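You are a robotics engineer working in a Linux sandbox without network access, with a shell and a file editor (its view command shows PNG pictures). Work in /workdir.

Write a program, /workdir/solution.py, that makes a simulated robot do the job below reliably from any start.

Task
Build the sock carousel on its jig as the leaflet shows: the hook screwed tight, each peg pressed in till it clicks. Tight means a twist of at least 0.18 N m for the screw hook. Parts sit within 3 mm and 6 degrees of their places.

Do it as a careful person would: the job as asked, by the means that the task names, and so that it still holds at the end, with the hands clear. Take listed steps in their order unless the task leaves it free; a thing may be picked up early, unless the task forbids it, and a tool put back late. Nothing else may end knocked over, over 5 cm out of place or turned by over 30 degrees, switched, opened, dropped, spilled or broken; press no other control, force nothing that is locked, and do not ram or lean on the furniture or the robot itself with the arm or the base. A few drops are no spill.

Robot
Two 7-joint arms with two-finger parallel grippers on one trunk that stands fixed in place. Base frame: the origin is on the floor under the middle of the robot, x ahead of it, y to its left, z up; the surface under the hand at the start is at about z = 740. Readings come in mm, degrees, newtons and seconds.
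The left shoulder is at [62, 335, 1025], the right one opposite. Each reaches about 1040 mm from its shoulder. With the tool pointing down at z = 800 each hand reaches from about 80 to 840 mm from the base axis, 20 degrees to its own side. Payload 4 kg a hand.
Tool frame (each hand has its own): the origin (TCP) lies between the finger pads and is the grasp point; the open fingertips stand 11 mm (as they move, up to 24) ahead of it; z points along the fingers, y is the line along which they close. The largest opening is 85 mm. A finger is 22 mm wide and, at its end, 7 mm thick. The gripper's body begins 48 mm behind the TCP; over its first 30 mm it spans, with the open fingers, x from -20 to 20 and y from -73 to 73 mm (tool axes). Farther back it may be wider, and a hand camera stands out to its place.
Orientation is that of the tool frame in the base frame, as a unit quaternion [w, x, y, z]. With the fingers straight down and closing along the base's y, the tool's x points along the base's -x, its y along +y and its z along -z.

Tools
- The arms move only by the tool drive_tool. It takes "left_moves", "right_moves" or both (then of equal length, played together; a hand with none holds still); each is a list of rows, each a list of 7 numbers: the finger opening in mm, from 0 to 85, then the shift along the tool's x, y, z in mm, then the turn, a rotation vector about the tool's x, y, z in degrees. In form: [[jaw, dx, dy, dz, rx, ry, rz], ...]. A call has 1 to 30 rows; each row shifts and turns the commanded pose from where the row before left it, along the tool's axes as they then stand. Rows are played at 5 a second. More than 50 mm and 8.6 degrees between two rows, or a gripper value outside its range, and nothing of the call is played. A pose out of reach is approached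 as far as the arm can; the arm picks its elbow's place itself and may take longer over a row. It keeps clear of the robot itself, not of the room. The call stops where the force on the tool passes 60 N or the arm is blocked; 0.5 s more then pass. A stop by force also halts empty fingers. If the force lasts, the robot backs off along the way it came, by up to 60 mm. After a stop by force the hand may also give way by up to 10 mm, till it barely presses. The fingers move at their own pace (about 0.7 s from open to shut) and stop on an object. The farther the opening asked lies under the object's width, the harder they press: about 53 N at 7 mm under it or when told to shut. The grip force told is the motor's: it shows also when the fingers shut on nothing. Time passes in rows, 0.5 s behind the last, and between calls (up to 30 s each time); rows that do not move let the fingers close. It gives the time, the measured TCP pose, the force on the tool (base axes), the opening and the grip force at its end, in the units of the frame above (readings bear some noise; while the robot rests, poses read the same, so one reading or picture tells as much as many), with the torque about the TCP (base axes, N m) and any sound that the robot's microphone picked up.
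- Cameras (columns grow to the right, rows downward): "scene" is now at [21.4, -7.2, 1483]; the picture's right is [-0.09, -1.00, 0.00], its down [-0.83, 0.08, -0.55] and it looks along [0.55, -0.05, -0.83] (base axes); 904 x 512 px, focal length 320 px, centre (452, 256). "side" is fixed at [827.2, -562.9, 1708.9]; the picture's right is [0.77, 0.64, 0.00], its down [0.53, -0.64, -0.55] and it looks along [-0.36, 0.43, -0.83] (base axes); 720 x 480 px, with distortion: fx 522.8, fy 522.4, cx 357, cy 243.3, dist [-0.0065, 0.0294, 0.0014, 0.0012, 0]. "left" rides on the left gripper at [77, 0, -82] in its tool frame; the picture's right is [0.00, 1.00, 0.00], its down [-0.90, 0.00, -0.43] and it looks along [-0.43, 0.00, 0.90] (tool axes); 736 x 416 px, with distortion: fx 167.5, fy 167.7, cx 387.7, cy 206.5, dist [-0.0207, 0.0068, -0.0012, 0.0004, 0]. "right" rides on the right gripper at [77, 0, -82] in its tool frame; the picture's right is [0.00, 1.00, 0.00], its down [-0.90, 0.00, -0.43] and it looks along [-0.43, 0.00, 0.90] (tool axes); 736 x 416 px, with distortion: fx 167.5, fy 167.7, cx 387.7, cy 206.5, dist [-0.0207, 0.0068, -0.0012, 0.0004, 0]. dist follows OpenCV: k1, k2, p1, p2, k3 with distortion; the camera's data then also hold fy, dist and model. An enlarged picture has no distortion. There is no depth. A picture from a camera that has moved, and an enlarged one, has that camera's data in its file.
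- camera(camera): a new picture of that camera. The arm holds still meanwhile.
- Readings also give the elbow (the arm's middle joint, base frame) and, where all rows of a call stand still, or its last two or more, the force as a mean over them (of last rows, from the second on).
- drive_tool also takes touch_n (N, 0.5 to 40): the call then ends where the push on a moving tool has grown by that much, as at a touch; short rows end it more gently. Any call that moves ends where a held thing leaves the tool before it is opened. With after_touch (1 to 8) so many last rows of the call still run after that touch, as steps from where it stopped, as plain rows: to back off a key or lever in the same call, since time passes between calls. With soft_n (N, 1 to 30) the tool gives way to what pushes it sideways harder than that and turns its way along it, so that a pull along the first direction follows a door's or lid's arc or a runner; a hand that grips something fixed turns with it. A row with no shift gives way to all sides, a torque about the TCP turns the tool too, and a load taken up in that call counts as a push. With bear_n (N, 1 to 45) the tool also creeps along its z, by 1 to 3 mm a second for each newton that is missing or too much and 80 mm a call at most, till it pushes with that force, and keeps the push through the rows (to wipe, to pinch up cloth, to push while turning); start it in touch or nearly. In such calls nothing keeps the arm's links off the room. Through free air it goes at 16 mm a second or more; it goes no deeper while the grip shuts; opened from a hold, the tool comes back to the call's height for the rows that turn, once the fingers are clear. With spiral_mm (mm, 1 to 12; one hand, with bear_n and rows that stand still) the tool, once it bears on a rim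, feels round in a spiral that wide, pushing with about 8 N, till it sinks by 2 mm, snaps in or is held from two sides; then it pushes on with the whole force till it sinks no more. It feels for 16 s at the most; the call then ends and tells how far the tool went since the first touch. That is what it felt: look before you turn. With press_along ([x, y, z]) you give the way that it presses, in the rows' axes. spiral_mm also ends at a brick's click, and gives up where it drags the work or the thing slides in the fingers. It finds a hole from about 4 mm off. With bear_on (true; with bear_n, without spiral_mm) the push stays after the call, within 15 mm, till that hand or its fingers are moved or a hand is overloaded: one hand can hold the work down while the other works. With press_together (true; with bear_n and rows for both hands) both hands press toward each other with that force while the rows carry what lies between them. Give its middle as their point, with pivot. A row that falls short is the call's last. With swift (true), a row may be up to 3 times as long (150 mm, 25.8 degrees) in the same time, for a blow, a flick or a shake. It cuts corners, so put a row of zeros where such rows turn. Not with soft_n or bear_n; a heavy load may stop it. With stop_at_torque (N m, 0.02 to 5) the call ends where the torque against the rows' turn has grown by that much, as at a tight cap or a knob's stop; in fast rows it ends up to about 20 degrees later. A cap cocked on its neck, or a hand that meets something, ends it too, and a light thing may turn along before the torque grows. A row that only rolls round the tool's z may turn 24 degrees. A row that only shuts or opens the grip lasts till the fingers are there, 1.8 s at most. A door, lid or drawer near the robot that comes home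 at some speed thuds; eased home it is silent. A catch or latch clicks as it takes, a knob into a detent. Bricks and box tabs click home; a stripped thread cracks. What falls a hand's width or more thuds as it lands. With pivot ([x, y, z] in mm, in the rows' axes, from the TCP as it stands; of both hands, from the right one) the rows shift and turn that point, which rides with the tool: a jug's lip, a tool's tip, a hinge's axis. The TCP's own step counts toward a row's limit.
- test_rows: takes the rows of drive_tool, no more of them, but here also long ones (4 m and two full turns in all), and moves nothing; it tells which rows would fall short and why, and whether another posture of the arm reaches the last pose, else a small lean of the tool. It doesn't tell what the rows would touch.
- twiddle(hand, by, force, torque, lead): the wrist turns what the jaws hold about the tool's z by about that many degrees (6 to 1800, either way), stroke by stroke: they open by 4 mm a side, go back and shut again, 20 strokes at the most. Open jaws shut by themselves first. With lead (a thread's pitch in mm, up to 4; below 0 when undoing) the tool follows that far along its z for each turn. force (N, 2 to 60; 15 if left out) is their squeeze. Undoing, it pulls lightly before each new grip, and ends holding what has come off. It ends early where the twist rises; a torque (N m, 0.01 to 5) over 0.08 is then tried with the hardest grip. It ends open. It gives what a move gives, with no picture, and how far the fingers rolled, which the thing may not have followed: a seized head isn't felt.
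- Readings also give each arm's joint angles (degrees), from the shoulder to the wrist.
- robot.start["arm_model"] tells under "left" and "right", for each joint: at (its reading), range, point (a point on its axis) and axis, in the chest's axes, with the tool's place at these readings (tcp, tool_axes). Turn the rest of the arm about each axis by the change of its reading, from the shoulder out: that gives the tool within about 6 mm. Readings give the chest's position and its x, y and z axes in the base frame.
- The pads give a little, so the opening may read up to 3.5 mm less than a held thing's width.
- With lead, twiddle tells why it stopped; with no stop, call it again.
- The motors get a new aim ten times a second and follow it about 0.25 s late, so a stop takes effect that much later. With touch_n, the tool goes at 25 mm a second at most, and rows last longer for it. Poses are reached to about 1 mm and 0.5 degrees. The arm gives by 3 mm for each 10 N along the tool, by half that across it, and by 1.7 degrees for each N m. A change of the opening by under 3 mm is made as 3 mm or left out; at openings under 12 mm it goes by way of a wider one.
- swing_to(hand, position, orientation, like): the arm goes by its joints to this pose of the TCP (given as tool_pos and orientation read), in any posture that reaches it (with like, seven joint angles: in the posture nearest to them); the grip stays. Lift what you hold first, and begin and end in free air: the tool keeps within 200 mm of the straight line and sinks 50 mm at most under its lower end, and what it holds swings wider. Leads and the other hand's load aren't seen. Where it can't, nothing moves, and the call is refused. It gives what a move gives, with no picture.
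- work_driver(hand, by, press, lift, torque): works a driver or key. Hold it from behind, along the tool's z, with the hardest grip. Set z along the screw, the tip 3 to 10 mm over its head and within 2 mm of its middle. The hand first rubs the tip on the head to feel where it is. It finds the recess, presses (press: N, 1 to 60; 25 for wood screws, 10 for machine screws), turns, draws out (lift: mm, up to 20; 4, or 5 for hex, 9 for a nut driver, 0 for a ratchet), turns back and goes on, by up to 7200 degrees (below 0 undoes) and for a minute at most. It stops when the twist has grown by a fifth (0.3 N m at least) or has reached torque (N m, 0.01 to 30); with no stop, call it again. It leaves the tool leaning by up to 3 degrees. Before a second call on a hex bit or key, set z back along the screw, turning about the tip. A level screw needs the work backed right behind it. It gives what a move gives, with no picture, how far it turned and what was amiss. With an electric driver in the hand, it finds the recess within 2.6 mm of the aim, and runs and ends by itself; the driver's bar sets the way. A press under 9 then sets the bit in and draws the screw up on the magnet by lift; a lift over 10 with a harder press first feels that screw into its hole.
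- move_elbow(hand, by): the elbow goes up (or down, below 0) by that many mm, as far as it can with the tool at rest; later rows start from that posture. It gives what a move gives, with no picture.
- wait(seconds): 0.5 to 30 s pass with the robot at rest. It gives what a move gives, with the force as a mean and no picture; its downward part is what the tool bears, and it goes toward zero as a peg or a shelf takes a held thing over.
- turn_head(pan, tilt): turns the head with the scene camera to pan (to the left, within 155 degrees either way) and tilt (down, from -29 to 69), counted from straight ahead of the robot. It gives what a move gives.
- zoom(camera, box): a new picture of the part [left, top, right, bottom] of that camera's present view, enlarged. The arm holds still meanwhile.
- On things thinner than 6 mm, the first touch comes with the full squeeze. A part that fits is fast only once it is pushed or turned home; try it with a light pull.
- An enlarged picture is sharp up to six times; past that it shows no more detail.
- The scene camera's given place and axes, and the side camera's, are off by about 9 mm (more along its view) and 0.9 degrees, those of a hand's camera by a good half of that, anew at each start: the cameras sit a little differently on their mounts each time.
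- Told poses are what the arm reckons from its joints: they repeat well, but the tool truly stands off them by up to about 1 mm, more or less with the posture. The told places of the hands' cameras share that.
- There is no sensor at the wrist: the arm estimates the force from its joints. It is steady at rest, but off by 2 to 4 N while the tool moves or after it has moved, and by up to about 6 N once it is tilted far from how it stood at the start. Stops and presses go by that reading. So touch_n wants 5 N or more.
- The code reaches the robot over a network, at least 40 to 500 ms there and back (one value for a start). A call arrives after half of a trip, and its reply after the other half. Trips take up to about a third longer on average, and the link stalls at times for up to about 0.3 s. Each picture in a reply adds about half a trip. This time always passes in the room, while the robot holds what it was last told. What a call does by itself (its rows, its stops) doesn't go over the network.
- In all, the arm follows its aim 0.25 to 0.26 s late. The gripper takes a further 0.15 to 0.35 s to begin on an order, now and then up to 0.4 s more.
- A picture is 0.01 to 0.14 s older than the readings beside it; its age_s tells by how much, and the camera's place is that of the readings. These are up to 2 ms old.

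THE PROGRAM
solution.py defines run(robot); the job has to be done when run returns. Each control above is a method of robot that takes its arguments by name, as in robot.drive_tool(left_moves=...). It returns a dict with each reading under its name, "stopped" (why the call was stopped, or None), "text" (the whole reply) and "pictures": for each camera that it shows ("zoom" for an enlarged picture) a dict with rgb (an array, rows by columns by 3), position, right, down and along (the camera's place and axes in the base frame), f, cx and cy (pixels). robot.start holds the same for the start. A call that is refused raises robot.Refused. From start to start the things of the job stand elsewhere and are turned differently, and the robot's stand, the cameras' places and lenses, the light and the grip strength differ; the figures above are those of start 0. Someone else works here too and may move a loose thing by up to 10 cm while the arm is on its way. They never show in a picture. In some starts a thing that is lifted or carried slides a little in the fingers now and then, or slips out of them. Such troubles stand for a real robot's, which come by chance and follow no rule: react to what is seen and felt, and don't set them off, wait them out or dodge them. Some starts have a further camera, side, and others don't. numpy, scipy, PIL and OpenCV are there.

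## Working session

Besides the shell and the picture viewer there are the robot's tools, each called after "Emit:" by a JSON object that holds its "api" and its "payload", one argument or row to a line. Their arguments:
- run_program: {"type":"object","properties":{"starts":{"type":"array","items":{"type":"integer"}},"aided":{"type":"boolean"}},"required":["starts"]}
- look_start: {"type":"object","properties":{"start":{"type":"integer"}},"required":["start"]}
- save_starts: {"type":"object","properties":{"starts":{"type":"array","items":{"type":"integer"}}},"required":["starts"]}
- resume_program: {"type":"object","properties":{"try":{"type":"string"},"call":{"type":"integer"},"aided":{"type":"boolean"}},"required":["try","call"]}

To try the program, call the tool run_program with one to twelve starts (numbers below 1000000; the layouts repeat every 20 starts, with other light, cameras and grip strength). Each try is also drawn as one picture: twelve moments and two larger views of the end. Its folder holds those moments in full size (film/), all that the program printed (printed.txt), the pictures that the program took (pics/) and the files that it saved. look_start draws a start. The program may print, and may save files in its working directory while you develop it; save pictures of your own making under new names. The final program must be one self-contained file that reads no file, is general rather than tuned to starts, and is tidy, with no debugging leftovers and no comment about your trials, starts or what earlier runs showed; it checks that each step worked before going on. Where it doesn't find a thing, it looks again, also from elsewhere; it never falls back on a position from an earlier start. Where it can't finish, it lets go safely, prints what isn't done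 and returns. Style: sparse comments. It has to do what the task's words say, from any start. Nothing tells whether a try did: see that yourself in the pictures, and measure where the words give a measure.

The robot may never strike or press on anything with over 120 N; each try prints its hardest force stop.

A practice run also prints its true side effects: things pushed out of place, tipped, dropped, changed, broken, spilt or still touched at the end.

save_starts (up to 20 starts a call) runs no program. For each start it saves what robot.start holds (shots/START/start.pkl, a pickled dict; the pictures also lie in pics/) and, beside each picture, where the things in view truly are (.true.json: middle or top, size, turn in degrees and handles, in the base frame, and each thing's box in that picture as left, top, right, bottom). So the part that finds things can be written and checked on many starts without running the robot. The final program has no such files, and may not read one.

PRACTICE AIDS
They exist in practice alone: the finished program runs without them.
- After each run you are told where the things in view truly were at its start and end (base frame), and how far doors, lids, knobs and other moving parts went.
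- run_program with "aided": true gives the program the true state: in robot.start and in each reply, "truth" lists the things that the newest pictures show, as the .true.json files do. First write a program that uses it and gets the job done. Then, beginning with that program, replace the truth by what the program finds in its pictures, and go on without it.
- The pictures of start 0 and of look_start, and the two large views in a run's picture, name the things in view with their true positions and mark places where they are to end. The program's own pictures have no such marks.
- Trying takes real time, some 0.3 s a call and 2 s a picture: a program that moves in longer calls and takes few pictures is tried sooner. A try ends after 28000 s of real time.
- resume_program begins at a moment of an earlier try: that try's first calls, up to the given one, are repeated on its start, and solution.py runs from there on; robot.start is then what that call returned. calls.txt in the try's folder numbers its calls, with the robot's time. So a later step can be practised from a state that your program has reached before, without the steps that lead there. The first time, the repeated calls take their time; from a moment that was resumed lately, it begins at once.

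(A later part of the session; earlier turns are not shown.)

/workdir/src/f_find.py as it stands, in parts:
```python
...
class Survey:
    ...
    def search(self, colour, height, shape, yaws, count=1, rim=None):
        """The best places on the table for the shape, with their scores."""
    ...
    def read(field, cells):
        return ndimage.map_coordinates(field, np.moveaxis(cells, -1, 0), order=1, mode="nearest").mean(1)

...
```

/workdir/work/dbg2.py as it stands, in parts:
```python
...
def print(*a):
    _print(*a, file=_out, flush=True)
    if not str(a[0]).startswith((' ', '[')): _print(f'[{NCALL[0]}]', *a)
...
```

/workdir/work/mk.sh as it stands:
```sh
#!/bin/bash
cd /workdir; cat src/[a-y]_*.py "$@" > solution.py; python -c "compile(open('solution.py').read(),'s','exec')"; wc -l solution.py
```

Emit:
{"api": "run_program", "payload": {
  "starts": [1003,1007,219,234,298,302,317,305],
  "aided": true
}}

```text
start 1003: the program ran to its end; ended at 4792 s after 3659 calls; force stops 0; side effects: none; picture: runs/057_start1003/film.png
truly, at the start (base frame, mm): carousel hub middle [340.0, -133.0, 763.0], turned -144.0 degrees; carousel arm middle [366.0, 289.0, 746.0], turned 60.0 degrees; carousel arm middle [266.0, 203.0, 746.0], turned 77.0 degrees; carousel arm middle [461.0, 362.0, 746.0], turned -88.0 degrees; carousel arm middle [578.0, 284.0, 746.0], turned -59.0 degrees; hub cover middle [369.0, -414.0, 745.0], turned -161.0 degrees; red hanging peg middle [437.0, -152.0, 787.0], turned -89.0 degrees; yellow hanging peg middle [498.0, -201.0, 787.0], turned -89.0 degrees; red hanging peg middle [499.0, -251.0, 787.0], turned -89.0 degrees; yellow hanging peg middle [440.0, -302.0, 787.0], turned -89.0 degrees; red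 hanging peg middle [438.0, -202.0, 787.0], turned -89.0 degrees; yellow hanging peg middle [497.0, -151.0, 787.0], turned -89.0 degrees; red hanging peg middle [439.0, -252.0, 787.0], turned -89.0 degrees; yellow hanging peg middle [500.0, -301.0, 787.0], turned -89.0 degrees; screw hook middle [612.0, -135.0, 751.0], turned -21.0 degrees; peg rest middle [468.0, -227.0, 775.0], turned -89.0 degrees
truly, at the end (base frame, mm): carousel hub middle [381.0, -77.0, 774.0], turned -155.0 degrees; carousel arm middle [422.0, -151.0, 757.0], turned -61.0 degrees; carousel arm middle [306.0, -116.0, 762.0], turned -151.0 degrees; carousel arm middle [455.0, -32.0, 776.0], turned 32.0 degrees; carousel arm middle [340.0, 0.0, 781.0], turned 119.0 degrees; hub cover middle [381.0, -78.0, 780.0], turned 49.0 degrees; red hanging peg middle [458.0, -154.0, 787.0], turned -96.0 degrees; yellow hanging peg middle [513.0, -209.0, 787.0], turned -95.0 degrees; red hanging peg middle [509.0, -259.0, 787.0], turned -96.0 degrees; yellow hanging peg middle [445.0, -303.0, 787.0], turned -96.0 degrees; red hanging peg middle [459.0, -203.0, 789.0], turned -95.0 degrees; yellow hanging peg middle [518.0, -160.0, 787.0], turned -96.0 degrees; red hanging peg middle [449.0, -253.0, 787.0], turned -96.0 degrees; yellow hanging peg middle [504.0, -309.0, 787.0], turned -96.0 degrees; screw hook middle [382.0, -85.0, 825.0], turned -11.0 degrees; peg rest middle [482.0, -232.0, 775.0], turned -96.0 degrees
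Trying again: the hook has slipped in or out of the left hand.
Trying again: no hook is seen where a hand can get at it.
Trying again: no hook is seen where a hand can get at it.
Trying again: no hook is seen where a hand can get at it.
Trying again: the hook isn't where it was.
Trying again: no hook is seen where a hand can get at it.
Trying again: no hook is seen where a hand can get at it.
Trying again: no hook is seen where a hand can get at it.
Trying again: no hook is seen where a hand can get at it.
Trying again: no hook is seen where a hand can get at it.
Trying again: no hook is seen where a hand can get at it.
Trying again: no hook is seen where a hand can get at it.
Trying again: no hook is seen where a hand can get at it.
Stopped: one step failed again and again. Not done: hook, red peg, red peg, red peg, red peg, yellow peg, yellow peg, yellow peg, yellow peg

start 1007: the program ran to its end; ended at 1466 s after 959 calls; force stops 1, the hardest at 60 N; side effects: none; picture: runs/057_start1007/film.png
truly, at the start (base frame, mm): carousel hub middle [554.0, -89.0, 763.0], turned -72.0 degrees; carousel arm middle [290.0, 349.0, 746.0], turned 93.0 degrees; carousel arm middle [367.0, 482.0, 746.0], turned 111.0 degrees; carousel arm middle [443.0, 328.0, 746.0], turned 100.0 degrees; carousel arm middle [565.0, 215.0, 746.0], turned -77.0 degrees; hub cover middle [531.0, -217.0, 745.0], turned 103.0 degrees; red hanging peg middle [362.0, -176.0, 787.0], turned -95.0 degrees; yellow hanging peg middle [418.0, -230.0, 787.0], turned -95.0 degrees; red hanging peg middle [413.0, -280.0, 787.0], turned -95.0 degrees; yellow hanging peg middle [349.0, -325.0, 787.0], turned -95.0 degrees; red hanging peg middle [358.0, -225.0, 787.0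], turned -95.0 degrees; yellow hanging peg middle [422.0, -181.0, 787.0], turned -95.0 degrees; red hanging peg middle [354.0, -275.0, 787.0], turned -95.0 degrees; yellow hanging peg middle [409.0, -330.0, 787.0], turned -95.0 degrees; screw hook middle [211.0, -164.0, 751.0], turned 152.0 degrees; peg rest middle [386.0, -253.0, 775.0], turned -95.0 degrees
truly, at the end (base frame, mm): carousel hub middle [363.0, 100.0, 833.0], turned 42.0 degrees; carousel arm middle [303.0, 161.0, 828.0], turned 135.0 degrees; carousel arm middle [302.0, 39.0, 828.0], turned -135.0 degrees; carousel arm middle [423.0, 39.0, 828.0], turned -45.0 degrees; carousel arm middle [423.0, 161.0, 828.0], turned 45.0 degrees; hub cover middle [363.0, 100.0, 839.0], turned 109.0 degrees; red hanging peg middle [362.0, -176.0, 787.0], turned -95.0 degrees; yellow hanging peg middle [418.0, -230.0, 787.0], turned -95.0 degrees; red hanging peg middle [413.0, -280.0, 787.0], turned -95.0 degrees; yellow hanging peg middle [349.0, -325.0, 787.0], turned -95.0 degrees; red hanging peg middle [358.0, -225.0, 787.0], turned -95.0 degrees; yellow hanging peg middle [422.0, -181.0, 787.0], turned -95.0 degrees; red hanging peg middle [354.0, -275.0, 787.0], turned -95.0 degrees; yellow hanging peg middle [409.0, -330.0, 787.0], turned -95.0 degrees; screw hook middle [362.0, 101.0, 885.0], turned 141.0 degrees; peg rest middle [386.0, -253.0, 775.0], turned -95.0 degrees
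{0: 'ttttt', 1: 'ttttt', 2: 'Stttt', 3: 'ttttt'}
Stopped: test over. Not done: hook, red peg, red peg, red peg, red peg, yellow peg, yellow peg, yellow peg, yellow peg

start 219: the program ran to its end; ended at 1575 s after 1046 calls; force stops 0; side effects: none; picture: runs/057_start219/film.png
truly, at the start (base frame, mm): carousel hub middle [621.0, -234.0, 763.0], turned 16.0 degrees; carousel arm middle [484.0, 346.0, 746.0], turned -99.0 degrees; carousel arm middle [611.0, 376.0, 746.0], turned 4.0 degrees; carousel arm middle [620.0, -19.0, 746.0], turned 79.0 degrees; carousel arm middle [665.0, 233.0, 746.0], turned -177.0 degrees; hub cover middle [357.0, -180.0, 745.0], turned -93.0 degrees; red hanging peg middle [437.0, -291.0, 787.0], turned -76.0 degrees; yellow hanging peg middle [507.0, -326.0, 787.0], turned -76.0 degrees; red hanging peg middle [519.0, -374.0, 787.0], turned -76.0 degrees; yellow hanging peg middle [473.0, -437.0, 787.0], turned -76.0 degrees; red hanging peg middle [449.0, -340.0, 787.0], turned -76.0 degrees; yellow hanging peg middle [495.0, -277.0, 787.0], turned -76.0 degrees; red hanging peg middle [461.0, -389.0, 787.0], turned -76.0 degrees; yellow hanging peg middle [531.0, -423.0, 787.0], turned -76.0 degrees; screw hook middle [572.0, -143.0, 751.0], turned 77.0 degrees; peg rest middle [484.0, -357.0, 775.0], turned -76.0 degrees
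truly, at the end (base frame, mm): carousel hub middle [464.0, 0.0, 833.0], turned 136.0 degrees; carousel arm middle [524.0, -62.0, 828.0], turned -46.0 degrees; carousel arm middle [525.0, 61.0, 828.0], turned 45.0 degrees; carousel arm middle [403.0, 61.0, 828.0], turned 135.0 degrees; carousel arm middle [402.0, -60.0, 828.0], turned -136.0 degrees; hub cover middle [464.0, -1.0, 839.0], turned 21.0 degrees; red hanging peg middle [437.0, -291.0, 787.0], turned -76.0 degrees; yellow hanging peg middle [507.0, -326.0, 787.0], turned -76.0 degrees; red hanging peg middle [519.0, -374.0, 787.0], turned -76.0 degrees; yellow hanging peg middle [473.0, -437.0, 787.0], turned -76.0 degrees; red hanging peg middle [449.0, -340.0, 787.0], turned -76.0 degrees; yellow hanging peg middle [495.0, -277.0, 787.0], turned -76.0 degrees; red hanging peg middle [461.0, -389.0, 787.0], turned -76.0 degrees; yellow hanging peg middle [531.0, -423.0, 787.0], turned -76.0 degrees; screw hook middle [463.0, 0.0, 885.0], turned -178.0 degrees; peg rest middle [484.0, -357.0, 775.0], turned -76.0 degrees
Trying again: the hands can't meet to pass the hook.
{0: 'ttllt', 1: 'ttttt', 2: 'ttttt', 3: 'ttttt'}
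Stopped: test over. Not done: hook, red peg, red peg, red peg, red peg, yellow peg, yellow peg, yellow peg, yellow peg

start 234: the program ran to its end; ended at 1457 s after 929 calls; force stops 0; side effects: none; picture: runs/057_start234/film.png
truly, at the start (base frame, mm): carousel hub middle [664.0, -112.0, 763.0], turned 61.0 degrees; carousel arm middle [690.0, 215.0, 746.0], turned 151.0 degrees; carousel arm middle [490.0, 308.0, 746.0], turned -119.0 degrees; carousel arm middle [588.0, 383.0, 746.0], turned -81.0 degrees; carousel arm middle [660.0, 369.0, 746.0], turned 100.0 degrees; hub cover middle [714.0, 0.0, 745.0], turned 89.0 degrees; red hanging peg middle [478.0, -146.0, 787.0], turned -79.0 degrees; yellow hanging peg middle [547.0, -183.0, 787.0], turned -79.0 degrees; red hanging peg middle [557.0, -232.0, 787.0], turned -79.0 degrees; yellow hanging peg middle [508.0, -293.0, 787.0], turned -79.0 degrees; red hanging peg middle [488.0, -195.0, 787.0], turned -79.0 degrees; yellow hanging peg middle [537.0, -134.0, 787.0], turned -79.0 degrees; red hanging peg middle [498.0, -244.0, 787.0], turned -79.0 degrees; yellow hanging peg middle [567.0, -281.0, 787.0], turned -79.0 degrees; screw hook middle [667.0, -287.0, 751.0], turned 162.0 degrees; peg rest middle [523.0, -213.0, 775.0], turned -79.0 degrees
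truly, at the end (base frame, mm): carousel hub middle [513.0, 50.0, 833.0], turned 131.0 degrees; carousel arm middle [452.0, -11.0, 828.0], turned -134.0 degrees; carousel arm middle [452.0, 112.0, 828.0], turned 136.0 degrees; carousel arm middle [574.0, -11.0, 828.0], turned -44.0 degrees; carousel arm middle [574.0, 111.0, 828.0], turned 46.0 degrees; hub cover middle [512.0, 50.0, 839.0], turned 128.0 degrees; red hanging peg middle [478.0, -146.0, 787.0], turned -79.0 degrees; yellow hanging peg middle [547.0, -183.0, 787.0], turned -79.0 degrees; red hanging peg middle [557.0, -232.0, 787.0], turned -79.0 degrees; yellow hanging peg middle [508.0, -293.0, 787.0], turned -79.0 degrees; red hanging peg middle [488.0, -195.0, 787.0], turned -79.0 degrees; yellow hanging peg middle [537.0, -134.0, 787.0], turned -79.0 degrees; red hanging peg middle [498.0, -244.0, 787.0], turned -79.0 degrees; yellow hanging peg middle [567.0, -281.0, 787.0], turned -79.0 degrees; screw hook middle [513.0, 50.0, 885.0], turned -134.0 degrees; peg rest middle [523.0, -213.0, 775.0], turned -79.0 degrees
{0: 'ttltt', 1: 'tttlt', 2: 'ttttt', 3: 'ttttt'}
Stopped: test over. Not done: hook, red peg, red peg, red peg, red peg, yellow peg, yellow peg, yellow peg, yellow peg

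start 298: the program ran to its end; ended at 1367 s after 1139 calls; force stops 1, the hardest at 60 N; side effects: none; picture: runs/057_start298/film.png
truly, at the start (base frame, mm): carousel hub middle [503.0, -330.0, 763.0], turned -110.0 degrees; carousel arm middle [527.0, 431.0, 746.0], turned 72.0 degrees; carousel arm middle [651.0, 370.0, 746.0], turned 94.0 degrees; carousel arm middle [455.0, 384.0, 746.0], turned 94.0 degrees; carousel arm middle [769.0, 315.0, 746.0], turned -105.0 degrees; hub cover middle [804.0, 27.0, 745.0], turned -165.0 degrees; red hanging peg middle [586.0, -174.0, 787.0], turned -90.0 degrees; yellow hanging peg middle [646.0, -224.0, 787.0], turned -90.0 degrees; red hanging peg middle [646.0, -274.0, 787.0], turned -90.0 degrees; yellow hanging peg middle [586.0, -324.0, 787.0], turned -90.0 degrees; red hanging peg middle [586.0, -224.0, 787.0], turned -90.0 degrees; yellow hanging peg middle [646.0, -174.0, 787.0], turned -90.0 degrees; red hanging peg middle [586.0, -274.0, 787.0], turned -90.0 degrees; yellow hanging peg middle [646.0, -324.0, 787.0], turned -90.0 degrees; screw hook middle [774.0, -162.0, 751.0], turned 66.0 degrees; peg rest middle [616.0, -249.0, 775.0], turned -90.0 degrees
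truly, at the end (base frame, mm): carousel hub middle [613.0, 100.0, 833.0], turned -138.0 degrees; carousel arm middle [674.0, 160.0, 828.0], turned 46.0 degrees; carousel arm middle [553.0, 162.0, 828.0], turned 136.0 degrees; carousel arm middle [673.0, 39.0, 828.0], turned -45.0 degrees; carousel arm middle [551.0, 40.0, 828.0], turned -135.0 degrees; hub cover middle [612.0, 100.0, 839.0], turned -132.0 degrees; red hanging peg middle [586.0, -174.0, 787.0], turned -90.0 degrees; yellow hanging peg middle [646.0, -224.0, 787.0], turned -90.0 degrees; red hanging peg middle [646.0, -274.0, 787.0], turned -90.0 degrees; yellow hanging peg middle [586.0, -324.0, 787.0], turned -90.0 degrees; red hanging peg middle [586.0, -224.0, 787.0], turned -90.0 degrees; yellow hanging peg middle [646.0, -174.0, 787.0], turned -90.0 degrees; red hanging peg middle [586.0, -274.0, 787.0], turned -90.0 degrees; yellow hanging peg middle [646.0, -324.0, 787.0], turned -90.0 degrees; screw hook middle [612.0, 100.0, 885.0], turned -167.0 degrees; peg rest middle [616.0, -249.0, 775.0], turned -90.0 degrees
Trying again: the hook has slipped in or out of the right hand.
{0: 'tllll', 1: 'tllll', 2: 'Sllll', 3: 'ttttt'}
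Stopped: test over. Not done: hook, red peg, red peg, red peg, red peg, yellow peg, yellow peg, yellow peg, yellow peg

start 302: the program ran to its end; ended at 757 s after 574 calls; force stops 0; side effects: none; picture: runs/057_start302/film.png
truly, at the start (base frame, mm): carousel hub middle [494.0, -275.0, 763.0], turned -48.0 degrees; carousel arm middle [226.0, 167.0, 746.0], turned -113.0 degrees; carousel arm middle [574.0, 167.0, 746.0], turned -112.0 degrees; carousel arm middle [385.0, 333.0, 746.0], turned -64.0 degrees; carousel arm middle [399.0, 134.0, 746.0], turned -3.0 degrees; hub cover middle [243.0, -345.0, 745.0], turned -142.0 degrees; red hanging peg middle [334.0, -297.0, 787.0], turned -85.0 degrees; yellow hanging peg middle [397.0, -342.0, 787.0], turned -85.0 degrees; red hanging peg middle [401.0, -392.0, 787.0], turned -85.0 degrees; yellow hanging peg middle [345.0, -447.0, 787.0], turned -85.0 degrees; red hanging peg middle [338.0, -347.0, 787.0], turned -85.0 degrees; yellow hanging peg middle [393.0, -293.0, 787.0], turned -85.0 degrees; red hanging peg middle [341.0, -397.0, 787.0], turned -85.0 degrees; yellow hanging peg middle [405.0, -442.0, 787.0], turned -85.0 degrees; screw hook middle [539.0, -449.0, 751.0], turned -11.0 degrees; peg rest middle [369.0, -370.0, 775.0], turned -85.0 degrees
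truly, at the end (base frame, mm): carousel hub middle [364.0, -50.0, 833.0], turned -45.0 degrees; carousel arm middle [303.0, -111.0, 828.0], turned -135.0 degrees; carousel arm middle [303.0, 10.0, 828.0], turned 136.0 degrees; carousel arm middle [424.0, -111.0, 828.0], turned -45.0 degrees; carousel arm middle [424.0, 11.0, 828.0], turned 46.0 degrees; hub cover middle [364.0, -50.0, 839.0], turned -60.0 degrees; red hanging peg middle [334.0, -297.0, 787.0], turned -85.0 degrees; yellow hanging peg middle [397.0, -342.0, 787.0], turned -85.0 degrees; red hanging peg middle [401.0, -392.0, 787.0], turned -85.0 degrees; yellow hanging peg middle [345.0, -447.0, 787.0], turned -85.0 degrees; red hanging peg middle [338.0, -347.0, 787.0], turned -85.0 degrees; yellow hanging peg middle [393.0, -293.0, 787.0], turned -85.0 degrees; red hanging peg middle [341.0, -397.0, 787.0], turned -85.0 degrees; yellow hanging peg middle [405.0, -442.0, 787.0], turned -85.0 degrees; screw hook middle [364.0, -51.0, 890.0], turned -107.0 degrees; peg rest middle [369.0, -370.0, 775.0], turned -85.0 degrees
{0: 'lSSSS', 1: 'lSSSS', 2: 'lSSSS', 3: 'lSSSS'}
Stopped: test over. Not done: hook, red peg, red peg, red peg, red peg, yellow peg, yellow peg, yellow peg, yellow peg

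start 317: the program ran to its end; ended at 840 s after 597 calls; force stops 0; side effects: none; picture: runs/057_start317/film.png
truly, at the start (base frame, mm): carousel hub middle [545.0, -52.0, 763.0], turned -144.0 degrees; carousel arm middle [332.0, 411.0, 746.0], turned 108.0 degrees; carousel arm middle [554.0, 105.0, 746.0], turned 139.0 degrees; carousel arm middle [362.0, 283.0, 746.0], turned 15.0 degrees; carousel arm middle [276.0, 192.0, 746.0], turned -155.0 degrees; hub cover middle [539.0, -169.0, 745.0], turned -75.0 degrees; red hanging peg middle [379.0, -299.0, 787.0], turned -61.0 degrees; yellow hanging peg middle [456.0, -313.0, 787.0], turned -61.0 degrees; red hanging peg middle [480.0, -357.0, 787.0], turned -61.0 degrees; yellow hanging peg middle [452.0, -430.0, 787.0], turned -61.0 degrees; red hanging peg middle [403.0, -343.0, 787.0], turned -61.0 degrees; yellow hanging peg middle [431.0, -270.0, 787.0], turned -61.0 degrees; red hanging peg middle [428.0, -386.0, 787.0], turned -61.0 degrees; yellow hanging peg middle [505.0, -400.0, 787.0], turned -61.0 degrees; screw hook middle [303.0, -149.0, 751.0], turned 72.0 degrees; peg rest middle [442.0, -350.0, 775.0], turned -61.0 degrees
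truly, at the end (base frame, mm): carousel hub middle [364.0, 0.0, 833.0], turned -45.0 degrees; carousel arm middle [303.0, -61.0, 828.0], turned -135.0 degrees; carousel arm middle [424.0, 61.0, 828.0], turned 46.0 degrees; carousel arm middle [302.0, 61.0, 828.0], turned 135.0 degrees; carousel arm middle [424.0, -61.0, 828.0], turned -45.0 degrees; hub cover middle [364.0, -1.0, 839.0], turned 172.0 degrees; red hanging peg middle [379.0, -299.0, 787.0], turned -61.0 degrees; yellow hanging peg middle [456.0, -313.0, 787.0], turned -61.0 degrees; red hanging peg middle [480.0, -357.0, 787.0], turned -61.0 degrees; yellow hanging peg middle [452.0, -430.0, 787.0], turned -61.0 degrees; red hanging peg middle [403.0, -343.0, 787.0], turned -61.0 degrees; yellow hanging peg middle [431.0, -270.0, 787.0], turned -61.0 degrees; red hanging peg middle [428.0, -386.0, 787.0], turned -61.0 degrees; yellow hanging peg middle [505.0, -400.0, 787.0], turned -61.0 degrees; screw hook middle [364.0, 0.0, 887.0], turned -16.0 degrees; peg rest middle [442.0, -350.0, 775.0], turned -61.0 degrees
{0: 'lSSSS', 1: 'lSSSS', 2: 'lSSSS', 3: 'lSSSS'}
Stopped: test over. Not done: hook, red peg, red peg, red peg, red peg, yellow peg, yellow peg, yellow peg, yellow peg

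start 305: the program ran to its end; ended at 1914 s after 1344 calls; force stops 0; side effects: none; picture: runs/057_start305/film.png
truly, at the start (base frame, mm): carousel hub middle [258.0, -79.0, 763.0], turned 175.0 degrees; carousel arm middle [280.0, 426.0, 746.0], turned -29.0 degrees; carousel arm middle [422.0, 306.0, 746.0], turned -4.0 degrees; carousel arm middle [393.0, 434.0, 746.0], turned 88.0 degrees; carousel arm middle [538.0, 433.0, 746.0], turned -87.0 degrees; hub cover middle [624.0, -229.0, 745.0], turned 157.0 degrees; red hanging peg middle [344.0, -113.0, 787.0], turned -76.0 degrees; yellow hanging peg middle [415.0, -147.0, 787.0], turned -76.0 degrees; red hanging peg middle [427.0, -196.0, 787.0], turned -76.0 degrees; yellow hanging peg middle [380.0, -259.0, 787.0], turned -76.0 degrees; red hanging peg middle [356.0, -161.0, 787.0], turned -76.0 degrees; yellow hanging peg middle [403.0, -99.0, 787.0], turned -76.0 degrees; red hanging peg middle [368.0, -210.0, 787.0], turned -76.0 degrees; yellow hanging peg middle [438.0, -244.0, 787.0], turned -76.0 degrees; screw hook middle [552.0, -108.0, 751.0], turned 128.0 degrees; peg rest middle [391.0, -179.0, 775.0], turned -76.0 degrees
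truly, at the end (base frame, mm): carousel hub middle [363.0, 150.0, 833.0], turned 131.0 degrees; carousel arm middle [424.0, 89.0, 828.0], turned -44.0 degrees; carousel arm middle [302.0, 89.0, 828.0], turned -134.0 degrees; carousel arm middle [423.0, 211.0, 828.0], turned 46.0 degrees; carousel arm middle [302.0, 211.0, 828.0], turned 136.0 degrees; hub cover middle [363.0, 149.0, 839.0], turned -167.0 degrees; red hanging peg middle [344.0, -113.0, 787.0], turned -76.0 degrees; yellow hanging peg middle [415.0, -147.0, 787.0], turned -76.0 degrees; red hanging peg middle [427.0, -196.0, 787.0], turned -76.0 degrees; yellow hanging peg middle [380.0, -259.0, 787.0], turned -76.0 degrees; red hanging peg middle [356.0, -161.0, 787.0], turned -76.0 degrees; yellow hanging peg middle [403.0, -99.0, 787.0], turned -76.0 degrees; red hanging peg middle [368.0, -210.0, 787.0], turned -76.0 degrees; yellow hanging peg middle [438.0, -244.0, 787.0], turned -76.0 degrees; screw hook middle [363.0, 151.0, 885.0], turned 83.0 degrees; peg rest middle [391.0, -179.0, 775.0], turned -76.0 degrees
Trying again: the hub has slipped in or out of the left hand.
Trying again: the hub isn't where it was.
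{0: 'tllll', 1: 'tltlt', 2: 'lllll', 3: 'ttttt'}
Stopped: test over. Not done: hook, red peg, red peg, red peg, red peg, yellow peg, yellow peg, yellow peg, yellow peg
```

```bash
cd /workdir && work/mk.sh >/dev/null; grep -c . runs/057_start1003/cycles.txt; grep -n "^cycle" runs/057_start1003/cycles.txt | cut -c1-200; tail -12 runs/057_start1003/cycles.txt | cut -c1-220; echo; for s in 302 317; do grep -m2 STOP runs/057_start$s/cycles.txt | cut -c1-420; done
```

```text
116
1:cycle 0 variant 0 slack 0.05 [414.2, 50.8, 901.1] F[-8.8, 5.7, 32.6] T[-0.07, 0.22, -0.03] gap 7.3 grip 44.2 heard None
16:cycle 1 variant 1 slack -0.16 [413.9, 50.2, 901.3] F[-6.6, 5.9, 32.8] T[-0.16, 0.21, -0.04] gap 7.3 grip 44.4 heard None
29:cycle 2 variant 2 slack -0.08 [414.1, 49.9, 901.0] F[-8.0, 6.0, 34.1] T[-0.2, -0.02, -0.06] gap 7.3 grip 43.8 heard None
40:cycle 3 variant 3 slack -0.21 [413.7, 49.8, 901.1] F[-5.8, 3.5, 31.8] T[-0.13, 0.34, 0.07] gap 6.8 grip 44.8 heard None
46:cycle 4 variant 0 slack -0.08 [413.8, 49.8, 900.8] F[-6.0, 3.4, 34.7] T[-0.1, 0.55, -0.02] gap 7.3 grip 44.6 heard None
60:cycle 5 variant 1 slack -0.23 [413.6, 49.7, 901.1] F[-8.1, 3.7, 30.3] T[0.0, 0.18, 0.06] gap 7.3 grip 43.8 heard None
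68:cycle 6 variant 2 slack -0.17 [413.9, 49.6, 901.1] F[-7.4, 5.5, 32.6] T[-0.19, 0.18, 0.01] gap 7.3 grip 44.7 heard None
80:cycle 7 variant 3 slack -0.19 [413.6, 49.8, 901.2] F[-7.4, 5.5, 28.4] T[-0.16, 0.03, 0.1] gap 6.8 grip 44.5 heard None
87:cycle 8 variant 0 slack -0.21 [413.9, 49.8, 900.8] F[-5.3, 4.4, 32.0] T[-0.13, 0.24, 0.02] gap 7.3 grip 44.7 heard None
97:cycle 9 variant 1 slack -0.03 [417.8, 47.1, 901.1] F[0.9, -1.2, 30.8] T[-0.61, 0.31, 0.13] gap 7.3 grip 44.5 heard None
115:cycle 10 variant 2 slack -0.19 [417.4, 50.4, 899.6] F[-1.3, 4.7, 30.7] T[-0.5, -0.23, 1.01] gap 8.9 grip 45.5 heard None
    [416.8, 47.9, 900.9] F[0.2, -0.2, 29.1] T[-0.14, 0.32, 0.23] gap 8.1 grip 44.8 heard None 
    [417.3, 47.9, 900.7] F[0.9, 0.5, 28.6] T[-0.38, 0.54, 0.27] gap 8.1 grip 44.8 heard None 
    [417.5, 48.1, 900.6] F[0.0, -0.4, 29.0] T[-0.24, 0.1, 0.27] gap 8.1 grip 44.7 heard None 
    [417.8, 48.2, 900.6] F[-0.4, -0.7, 28.1] T[-0.11, -0.18, 0.34] gap 8.1 grip 45.3 heard None 
    [418.1, 48.2, 900.7] F[0.9, -0.9, 28.8] T[-0.15, 0.11, 0.36] gap 8.4 grip 44.9 heard None 
    [418.5, 48.3, 900.7] F[3.1, 1.7, 28.7] T[-0.26, 0.3, 0.46] gap 8.4 grip 44.6 heard None 
    [418.6, 48.3, 900.7] F[2.8, 0.9, 28.3] T[-0.49, 0.09, 0.48] gap 8.4 grip 45.1 heard None 
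    [418.9, 48.1, 900.7] F[1.7, 1.8, 26.5] T[-0.49, 0.02, 0.38] gap 8.4 grip 44.7 heard None 
    [418.7, 48.2, 900.7] F[0.6, 0.1, 27.8] T[-0.3, -0.17, 0.44] gap 8.4 grip 45.2 heard None 
    [418.8, 48.2, 900.7] F[2.5, 0.6, 27.2] T[-0.3, 0.06, 0.59] gap 8.4 grip 44.7 heard None 
cycle 10 variant 2 slack -0.19 [417.4, 50.4, 899.6] F[-1.3, 4.7, 30.7] T[-0.5, -0.23, 1.01] gap 8.9 grip 45.5 heard None
    [417.3, 50.5, 899.6] F[-0.9, 3.5, 30.4] T[-0.36, -0.14, 0.74] gap 8.9 grip 45.1 heard None 

   STOP [362.3, -51.7, 910.3] F[0.4, 0.7, 30.4] T[0.24, 0.57, -0.33] gap 6.8 grip 54.9 heard None None
   STOP [362.2, -51.3, 892.4] F[-2.9, 3.2, 29.4] T[0.09, 0.19, -0.07] gap 6.8 grip 54.8 heard None None
   STOP [364.9, -2.0, 906.9] F[-2.4, 4.3, 32.5] T[-0.39, 0.62, -0.02] gap 6.9 grip 56.5 heard None None
   STOP [365.1, -1.8, 906.9] F[-2.9, 1.1, 31.9] T[-0.64, 0.44, -0.1] gap 6.9 grip 55.4 heard None None
```

View /workdir/runs/057_start1003/film.png

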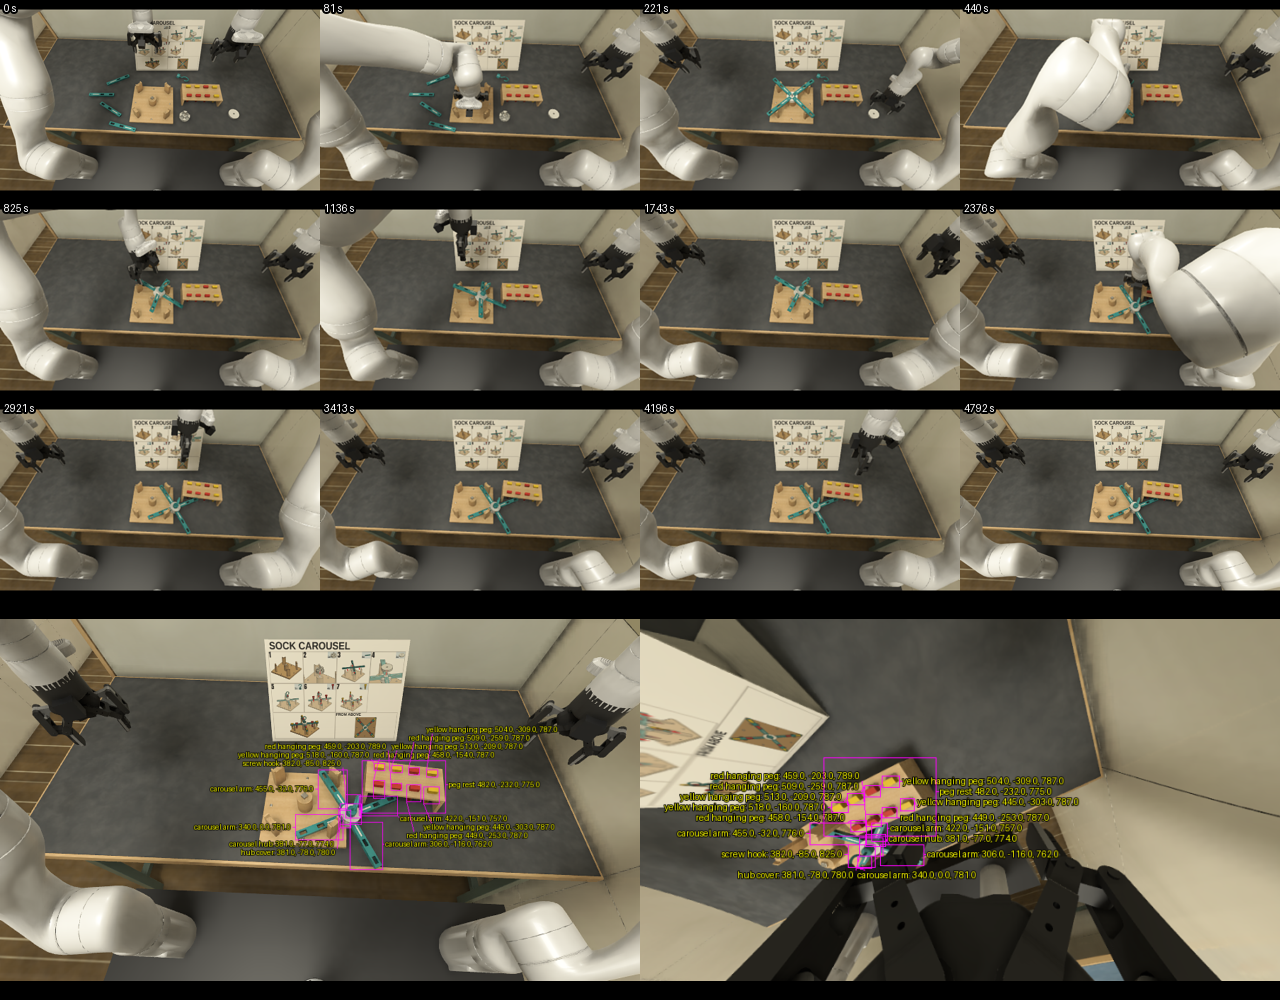

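```bash
cd /workdir && sed -n 80,106p runs/057_start1003/cycles.txt | sed 's/ heard None//' | cut -c1-160; awk '$2>690 && $2<790' runs/057_start1003/calls.txt | grep -v drive_tool | head -5; for s in 1007 298; do echo == $s; grep -B8 -A3 STOP runs/057_start$s/cycles.txt | sed 's/ heard None//' | cut -c1-170; done
```

```text
cycle 7 variant 3 slack -0.19 [413.6, 49.8, 901.2] F[-7.4, 5.5, 28.4] T[-0.16, 0.03, 0.1] gap 6.8 grip 44.5
    [413.7, 49.6, 901.0] F[-7.0, 2.7, 30.7] T[0.02, -0.08, 0.02] gap 7.3 grip 44.2 
    [413.6, 49.5, 901.0] F[-5.8, 4.4, 29.9] T[-0.25, 0.22, 0.01] gap 7.3 grip 44.5 
    [413.7, 49.5, 900.9] F[-4.8, 3.5, 29.2] T[-0.13, 0.41, 0.08] gap 7.3 grip 45.1 
    [413.6, 49.4, 900.9] F[-5.2, 3.7, 27.2] T[-0.17, 0.25, 0.3] gap 7.6 grip 45.5 
    [413.5, 49.3, 900.9] F[-5.8, 3.3, 27.9] T[-0.07, 0.3, 0.32] gap 7.6 grip 44.5 
    [413.5, 49.2, 900.8] F[-6.0, 3.1, 27.7] T[0.0, 0.25, 0.48] gap 8.1 grip 44.2 
cycle 8 variant 0 slack -0.21 [413.9, 49.8, 900.8] F[-5.3, 4.4, 32.0] T[-0.13, 0.24, 0.02] gap 7.3 grip 44.7
    [413.9, 49.8, 900.8] F[-8.0, 3.9, 32.1] T[0.0, -0.02, -0.05] gap 7.3 grip 44.3 
    [413.9, 49.8, 900.8] F[-7.4, 3.0, 31.5] T[0.09, 0.09, 0.01] gap 7.3 grip 44.3 
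    [413.8, 49.7, 900.7] F[-7.1, 4.0, 32.3] T[0.05, 0.25, 0.04] gap 7.3 grip 44.6 
    [413.7, 50.4, 898.2] F[-7.5, 4.2, 30.4] T[-0.04, -0.03, 0.04] gap 7.3 grip 44.6 
    [413.7, 50.4, 898.1] F[-4.8, 5.5, 27.0] T[-0.08, 0.26, 0.17] gap 7.3 grip 44.6 
    [413.6, 50.3, 898.1] F[-3.5, 6.7, 26.8] T[-0.45, 0.5, 0.27] gap 7.3 grip 44.8 
    [413.7, 50.3, 898.0] F[-4.7, 7.5, 25.9] T[-0.43, 0.26, 0.27] gap 7.6 grip 44.8 
    [413.7, 50.1, 898.0] F[-5.1, 6.9, 26.3] T[-0.41, 0.26, 0.33] gap 7.6 grip 44.6 
    [413.9, 50.1, 897.9] F[-5.4, 6.9, 25.4] T[-0.55, 0.17, 0.43] gap 7.6 grip 44.7 
cycle 9 variant 1 slack -0.03 [417.8, 47.1, 901.1] F[0.9, -1.2, 30.8] T[-0.61, 0.31, 0.13] gap 7.3 grip 44.5
    [417.5, 46.7, 901.1] F[0.8, -0.8, 30.5] T[-0.46, 0.29, -0.02] gap 7.3 grip 44.2 
    [417.2, 46.1, 901.1] F[0.9, -0.5, 29.8] T[-0.47, 0.3, 0.01] gap 7.3 grip 44.3 
    [417.3, 46.2, 901.1] F[0.5, -1.2, 30.5] T[-0.63, 0.28, -0.01] gap 7.3 grip 44.3 
    [417.1, 46.8, 901.0] F[0.7, -0.4, 30.3] T[-0.3, 0.31, -0.01] gap 7.3 grip 44.2 
    [416.5, 47.5, 901.1] F[0.8, 0.9, 28.5] T[-0.43, 0.56, 0.05] gap 7.6 grip 44.6 
    [416.1, 47.4, 901.0] F[1.2, -0.2, 28.6] T[-0.3, 0.48, 0.09] gap 7.6 grip 44.4 
    [416.4, 47.5, 901.0] F[-0.5, 0.5, 29.5] T[-0.28, 0.2, 0.17] gap 7.6 grip 44.5 
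    [416.8, 47.9, 900.9] F[0.2, -0.2, 29.1] T[-0.14, 0.32, 0.23] gap 8.1 grip 44.8 
    [417.3, 47.9, 900.7] F[0.9, 0.5, 28.6] T[-0.38, 0.54, 0.27] gap 8.1 grip 44.8 
621 780.1 s test_rows
623 789.0 s swing_to
== 1007
    [362.5, 100.7, 903.9] F[-2.4, -5.3, 29.4] T[-0.33, 0.37, 0.39] gap 7.3 grip 50.4 
    [362.6, 100.7, 903.9] F[-3.7, -5.4, 30.0] T[-0.32, 0.38, 0.54] gap 7.3 grip 50.1 
cycle 2 variant 2 slack -0.12 [362.7, 100.1, 904.4] F[-3.4, -6.0, 32.0] T[-0.26, 0.55, -0.03] gap 6.6 grip 50.4
    [362.5, 100.2, 904.4] F[-2.6, -5.7, 30.7] T[-0.28, 0.59, 0.0] gap 6.6 grip 50.8 
    [362.6, 100.2, 904.3] F[-3.2, -5.0, 30.9] T[-0.06, 0.32, 0.01] gap 6.6 grip 49.9 
    [362.5, 100.2, 904.3] F[-3.5, -2.9, 30.9] T[-0.31, 0.55, 0.01] gap 6.6 grip 49.7 
    [362.5, 100.2, 904.3] F[-3.4, -2.5, 30.1] T[-0.27, 0.42, 0.05] gap 6.6 grip 50.4 
    [362.4, 100.1, 904.3] F[-1.4, 0.9, 29.2] T[-0.38, 0.51, 0.09] gap 6.6 grip 50.2 
   STOP [362.3, 100.0, 904.1] F[-1.0, 0.7, 0.2] T[-0.05, -0.05, 0.1] gap 6.6 grip 50.1 stopped in row 1 (right hand): the force on the tool passed its limit at 60 N (the 
cycle 3 variant 3 slack -0.16 [364.1, 100.2, 904.5] F[-2.8, -5.6, 31.6] T[-0.51, 0.45, -0.12] gap 6.6 grip 49.9
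    [364.3, 100.3, 904.5] F[-3.1, -6.4, 30.9] T[-0.32, 0.51, -0.05] gap 6.6 grip 50.4 
    [364.3, 100.2, 904.5] F[-4.5, -5.9, 30.7] T[-0.45, 0.23, 0.0] gap 6.6 grip 50.3 
== 298
    [613.6, 99.9, 901.1] F[-6.6, 2.8, 29.1] T[-0.22, 0.23, 0.42] gap 7.0 grip 58.8 
    [613.6, 100.0, 901.1] F[-7.3, 2.6, 29.8] T[-0.16, 0.31, 0.5] gap 7.0 grip 58.6 
    [613.6, 100.0, 901.1] F[-7.9, 1.1, 30.3] T[0.07, 0.36, 0.6] gap 7.0 grip 58.1 
    [613.7, 100.0, 901.1] F[-7.5, 0.5, 29.3] T[0.11, 0.39, 0.72] gap 7.4 grip 58.7 
cycle 2 variant 2 slack 0.08 [613.5, 100.7, 901.3] F[-8.6, 2.8, 30.8] T[-0.15, 0.25, 0.17] gap 6.6 grip 58.4
    [613.5, 100.6, 901.2] F[-7.0, 2.5, 29.4] T[-0.19, 0.05, 0.08] gap 6.6 grip 58.1 
    [613.5, 100.6, 901.2] F[-3.1, 1.4, 27.9] T[-0.11, 0.28, 0.23] gap 6.6 grip 58.0 
    [613.5, 100.5, 901.2] F[-2.7, -0.1, 29.5] T[-0.11, 0.23, 0.22] gap 6.6 grip 58.2 
   STOP [612.7, 101.2, 900.7] F[-3.3, 0.9, 1.5] T[-0.18, -0.03, 0.31] gap 6.6 grip 58.7 stopped in row 1 (left hand): the force on the tool passed its limit at 60 N (the 
cycle 3 variant 3 slack 0.12 [613.9, 99.3, 900.9] F[-11.4, 3.1, 32.4] T[-0.08, 0.33, 0.17] gap 6.6 grip 57.9
    [613.9, 99.3, 900.9] F[-13.8, 2.7, 33.7] T[-0.09, 0.17, 0.25] gap 6.6 grip 57.8 
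    [613.8, 99.2, 900.8] F[-12.9, 2.1, 33.4] T[-0.01, 0.36, 0.06] gap 6.6 grip 58.5 
```

```bash
cd /workdir; wc -l work/t68.txt; grep -E "EXC|LOOP" work/t68.txt | sed -E 's/ (hub|arm|cov|hoo|red|yel):[lr][0-9.]+\+[0-9.]+//g' | cut -c1-230
```

```text
492 work/t68.txt
jig[563. 150.] rest[  30. -317.] 124 0 1s n=1 EXC GiveUp extract arm [793. 139. 746.] rel jig [231.  -9.   6.] rel rest [203. 309.   6.] leaflet [-74. -95.   6.]
jig[613. -50.] rest[  72. -309.] 136 0 1s n=1 EXC GiveUp extract arm [782.  30. 746.] rel jig [169.  84.   6.] rel rest [ 93. 385.   6.] leaflet [-82. 149.   6.]
jig[513.  50.] rest[  77. -299.] 138 4 0s n=1 EXC GiveUp extract hook [ 668. -177.  750.] rel jig [ 155. -231.   10.] rel rest [81. 71. 10.] leaflet [-149. -238.   10.]
jig[613. -50.] rest[ -27. -279.] 156 4 1s n=1 EXC GiveUp extract arm [823. 215. 746.] rel jig [213. 265.   6.] rel rest [240. 545.   6.] leaflet [-35. 337.   6.]
jig[613.  50.] rest[  30. -349.] 161 0 1s n=1 EXC GiveUp extract cover [783. -44. 745.] rel jig [166. -97.   5.] rel rest [137. 256.   5.] leaflet [-129.  -47.    5.]
jig[613. 200.] rest[  61. -280.] 183 4 38s n=72 hoo:l0.2>DOWN hoo:l0>DOWN hoo:l0>DOWN hoo:l0>DOWN hoo:l0>DOWN hoo:l0>DOWN hoo:l0>DOWN hoo:l0>DOWN hoo:l0>DOWN hoo:l0>DOWN hoo:l0>DOWN hoo:l0>DOWN hoo:l0>DOWN hoo:l0>DOWN hoo:l0>DOWN 
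jig[563.  50.] rest[  94. -292.] 192 4 1s n=1 EXC GiveUp extract arm [823. 238. 746.] rel jig [263. 185.   6.] rel rest [167. 482.   6.] leaflet [-30. 276.   6.]
jig[613. 150.] rest[ -18. -257.] 194 0 1s n=1 EXC GiveUp extract arm [842. 503. 746.] rel jig [231. 351.   6.] rel rest [247. 608.   6.] leaflet [-81. 396.   6.]
jig[613. 200.] rest[   9. -366.] 216 4 1s n=1 EXC GiveUp extract arm [848. 351. 746.] rel jig [234. 156.   6.] rel rest [230. 515.   6.] leaflet [-65. 178.   6.]
jig[563.  50.] rest[  65. -294.] 224 0 1s n=1 EXC GiveUp extract arm [791. 188. 746.] rel jig [229. 138.   6.] rel rest [165. 435.   6.] leaflet [-36. 118.   6.]
jig[563. 100.] rest[  34. -357.] 226 0 1s n=1 EXC GiveUp extract arm [793. 239. 746.] rel jig [228. 135.   6.] rel rest [201. 498.   6.] leaflet [-67.  58.   6.]
jig[613. 200.] rest[  21. -361.] 260 0 1s n=1 EXC GiveUp extract arm [836. 418. 746.] rel jig [224. 217.   6.] rel rest [201. 572.   6.] leaflet [-74. 181.   6.]
jig[613.   0.] rest[ -49. -267.] 269 0 1s n=1 EXC GiveUp extract arm [812. 360. 746.] rel jig [196. 362.   6.] rel rest [244. 627.   6.] leaflet [-80. 407.   6.]
jig[613. 150.] rest[ -37. -309.] 271 0 1s n=1 EXC GiveUp extract arm [818. 215. 746.] rel jig [206.  69.   6.] rel rest [238. 381.   6.] leaflet [-103.   47.    6.]
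jig[613. 100.] rest[ -27. -339.] 292 0 1s n=1 EXC GiveUp extract arm [800. 227. 746.] rel jig [188. 131.   6.] rel rest [216. 465.   6.] leaflet [-111.   85.    6.]
jig[ 563. -100.] rest[  95. -268.] 306 4 1s n=1 EXC GiveUp extract arm [811. 174. 746.] rel jig [247. 274.   6.] rel rest [152. 541.   6.] leaflet [-20. 337.   6.]
jig[513.  50.] rest[ -17. -329.] 334 0 2s n=1 EXC GiveUp extract arm [760. 120. 746.] rel jig [246.  69.   6.] rel rest [266. 402.   6.] leaflet [-28. 150.   6.]
jig[613.  50.] rest[ -58. -334.] 341 0 1s n=1 EXC GiveUp extract arm [813. 288. 746.] rel jig [196. 241.   6.] rel rest [261. 573.   6.] leaflet [-82. 243.   6.]
jig[563. 200.] rest[   7. -339.] 360 4 2s n=1 EXC GiveUp extract arm [798. 386. 746.] rel jig [234. 186.   6.] rel rest [228. 526.   6.] leaflet [-76. 114.   6.]
jig[613. 150.] rest[  39. -333.] 398 0 1s n=1 EXC GiveUp extract arm [828. 155. 746.] rel jig [217.   8.   6.] rel rest [179. 337.   6.] leaflet [-65.  14.   6.]
jig[613.   0.] rest[  -1. -325.] 404 0 1s n=1 EXC GiveUp extract arm [829. 185. 746.] rel jig [215. 186.   6.] rel rest [215. 507.   6.] leaflet [-63. 220.   6.]
jig[ 513. -100.] rest[ -50. -264.] 431 0 1s n=1 EXC GiveUp extract arm [766.  41. 746.] rel jig [252. 135.   6.] rel rest [303. 406.   6.] leaflet [-54. 130.   6.]
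jig[613. 150.] rest[  98. -264.] 438 4 1s n=1 EXC GiveUp extract arm [830. 204. 746.] rel jig [214.  53.   6.] rel rest [119. 318.   6.] leaflet [-80.  11.   6.]
jig[613.  50.] rest[ -39. -305.] 489 4 1s n=1 EXC GiveUp extract arm [840. 154. 746.] rel jig [232. 102.   6.] rel rest [269. 410.   6.] leaflet [-79.  77.   6.]
jig[613. 150.] rest[ -55. -269.] 493 0 1s n=1 EXC GiveUp extract arm [844. 185. 746.] rel jig [227.  35.   6.] rel rest [284. 304.   6.] leaflet [-71.   1.   6.]
jig[563. 150.] rest[  62. -309.] 505 0 1s n=1 EXC GiveUp extract hook [ 739. -179.  750.] rel jig [ 172. -326.   10.] rel rest [112. -16.  10.] leaflet [-122. -242.   10.]
jig[463. 150.] rest[ -11. -322.] 531 4 1s n=1 EXC GiveUp extract arm [742. 633. 746.] rel jig [280. 485.   6.] rel rest [293. 805.   6.] leaflet [-36. 484.   6.]
jig[413. 200.] rest[  20. -281.] 584 0 1s n=1 EXC GiveUp extract arm [663. 251. 746.] rel jig [251.  55.   6.] rel rest [233. 328.   6.] leaflet [-36.  20.   6.]
jig[613.   0.] rest[  95. -351.] 587 0 1s n=1 EXC GiveUp extract arm [856. 371. 746.] rel jig [242. 371.   6.] rel rest [150. 719.   6.] leaflet [ -3. 316.   6.]
jig[613. 100.] rest[  14. -367.] 593 0 1s n=1 EXC GiveUp extract arm [821. 210. 746.] rel jig [207. 106.   6.] rel rest [192. 472.   6.] leaflet [-102.   26.    6.]
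jig[563.  50.] rest[  -5. -345.] 595 0 1s n=1 EXC GiveUp extract arm [811. 316. 746.] rel jig [245. 264.   6.] rel rest [256. 614.   6.] leaflet [-70. 181.   6.]
```

```bash
cd /workdir && grep -E " 183 4 " work/t68.txt | cut -c1-400; grep -vE "EXC|LOOP" work/t68.txt | grep -E "DOWN" | sed -E 's/ (hub|arm|cov|hoo|red|yel):[lr][0-9.]+\+[0-9.]+//g' | cut -c1-150 | head -40; echo; grep -cE "Pinf" work/t68.txt; grep -oE "P[0-9.inf]+" work/t68.txt | sort | uniq -c | sort -k2 | tail -8
python - <<'E'
import re,glob
for f in sorted(glob.glob('runs/057*/cycles.txt')):
    out={}
    for c in open(f).read().split('cycle ')[1:]:
        L=c.strip().split('\n'); v=int(L[0].split()[2]); tz=[float(re.search(r'T\[.*?, .*?, (.*?)\]',l).group(1)) for l in L]
        out.setdefault(v,[]).append(tz[-1])
    print(f[9:18],'v0',out.get(0),'v3',out.get(3), set(re.findall(r'heard (.*?)(?: |$)',open(f).read(),re.M)))
E
for f in runs/05[23]_*/trace.txt; do echo -n "$(grep -c 'twist 40' $f):$(grep -c 'twist 4 ' $f) "; done
```

```text
jig[613. 200.] rest[  61. -280.] 183 4 38s n=72 hoo:l0.2>DOWN hub:l1.1+0.7 arm:l0.9+0.7 arm:l0.3+0 arm:l0+0 arm:l1.7+1.0 cov:l0+0 hoo:l0>DOWN hoo:l0>DOWN hoo:l0>DOWN hoo:l0>DOWN hoo:l0>DOWN hoo:l0>DOWN hoo:l0>DOWN hoo:l0>DOWN hoo:l0>DOWN hoo:l0>DOWN hoo:l0>DOWN hoo:l0>DOWN hoo:l0>DOWN hoo:l0>DOWN hoo:l0>DOWN hoo:l0>DOWN hoo:l0>DOWN hoo:l0>DOWN hoo:l0>DOWN hoo:l0>DOWN hoo:l0>DOWN hoo:l0>DOWN hoo:l0
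jig[613.  50.] rest[ -21. -331.] 243 4 4s n=18 arm:l5.6>DOWN hoo:r0>pass1.0+0.4
jig[ 613. -100.] rest[ -28. -366.] 244 0 4s n=17 arm:l0.8>DOWN hoo:r1.5>DOWN hoo:l0>pass0.9+0.2
jig[463. -50.] rest[  69. -357.] 303 4 3s n=16 hoo:r2.7>DOWN hoo:r0>pass0.7+0.3
jig[613. -50.] rest[  -8. -328.] 319 0 3s n=16 cov:r2.1>DOWN hoo:r0.6>pass1.5+1.4
jig[613. 100.] rest[  96. -272.] 399 4 5s n=22 arm:l1.7>DOWN hoo:r0.3>pass1.0+0.3
jig[513. 100.] rest[  -5. -263.] 435 4 3s n=16 arm:l0.2>DOWN hoo:r0>pass1.0+0.4
jig[ 613. -100.] rest[  11. -289.] 484 0 3s n=16 hoo:r1.2>DOWN hoo:l0>pass0.9+0.2
jig[ 613. -100.] rest[ -13. -369.] 488 0 3s n=16 hoo:r2.0>DOWN hoo:l0>pass0.9+0.2
jig[563. 200.] rest[  71. -352.] 501 4 3s n=18 arm:l0.5>DOWN hoo:r0.7>pass1.0+0.2
jig[513. -50.] rest[  60. -320.] 532 0 3s n=16 arm:l0.5>DOWN hoo:r0.2>pass0.7+0.3
jig[613. 200.] rest[  21. -292.] 542 0 3s n=18 arm:l2.1>DOWN hoo:r0>pass0.7+0.2 P2.5 P2.5
jig[ 613. -100.] rest[  65. -263.] 575 0 3s n=16 hoo:r0.8>DOWN hoo:l0>pass0.7+0.2

0
      4 P2.1
     13 P2.2
      6 P2.3
      2 P2.4
      8 P2.5
      5 P2.6
start1003 v0 [0.65, 0.48, 0.43] v3 [0.45, 0.48] {'None'}
start1007 v0 [0.55, 0.8, 0.59, 0.38, 0.59] v3 [0.4, 0.61, 0.53, 0.49, 0.56] {'None'}
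start219/ v0 [0.73, 0.62, 0.64, 0.61, 0.58] v3 [0.67, 0.67, 0.83, 0.68, 0.71] {'None'}
start234/ v0 [0.56, 0.66, 0.32, 0.63, 0.69] v3 [0.79, 0.64, 0.58, 0.52, 0.59] {'None'}
start298/ v0 [0.59, 0.29, 0.43, 0.46, 0.48] v3 [0.68, 0.78, 0.71, 0.66, 0.76] {'None'}
start302/ v0 [-0.26, -0.33, -0.41, -0.27, -0.2] v3 [-0.12, 0.04, -0.02, -0.12, -0.22] {'None'}
start305/ v0 [0.63, 0.61, 0.55, 0.7, 0.62] v3 [0.71, 0.8, 0.82, 0.68, 1.0] {'None'}
start317/ v0 [0.08, -0.02, -0.09, 0.01, -0.02] v3 [-0.1, -0.07, 0.04, -0.09, -0.19] {'None'}
1:18 2:33 2:35 2:25 1:16 1:10 4:52 1:18 1:17 1:18 1:6 1:9 1:11 1:14 2:28 2:33 1:12 1:18 1:12 2:38 1:18 1:18 
```

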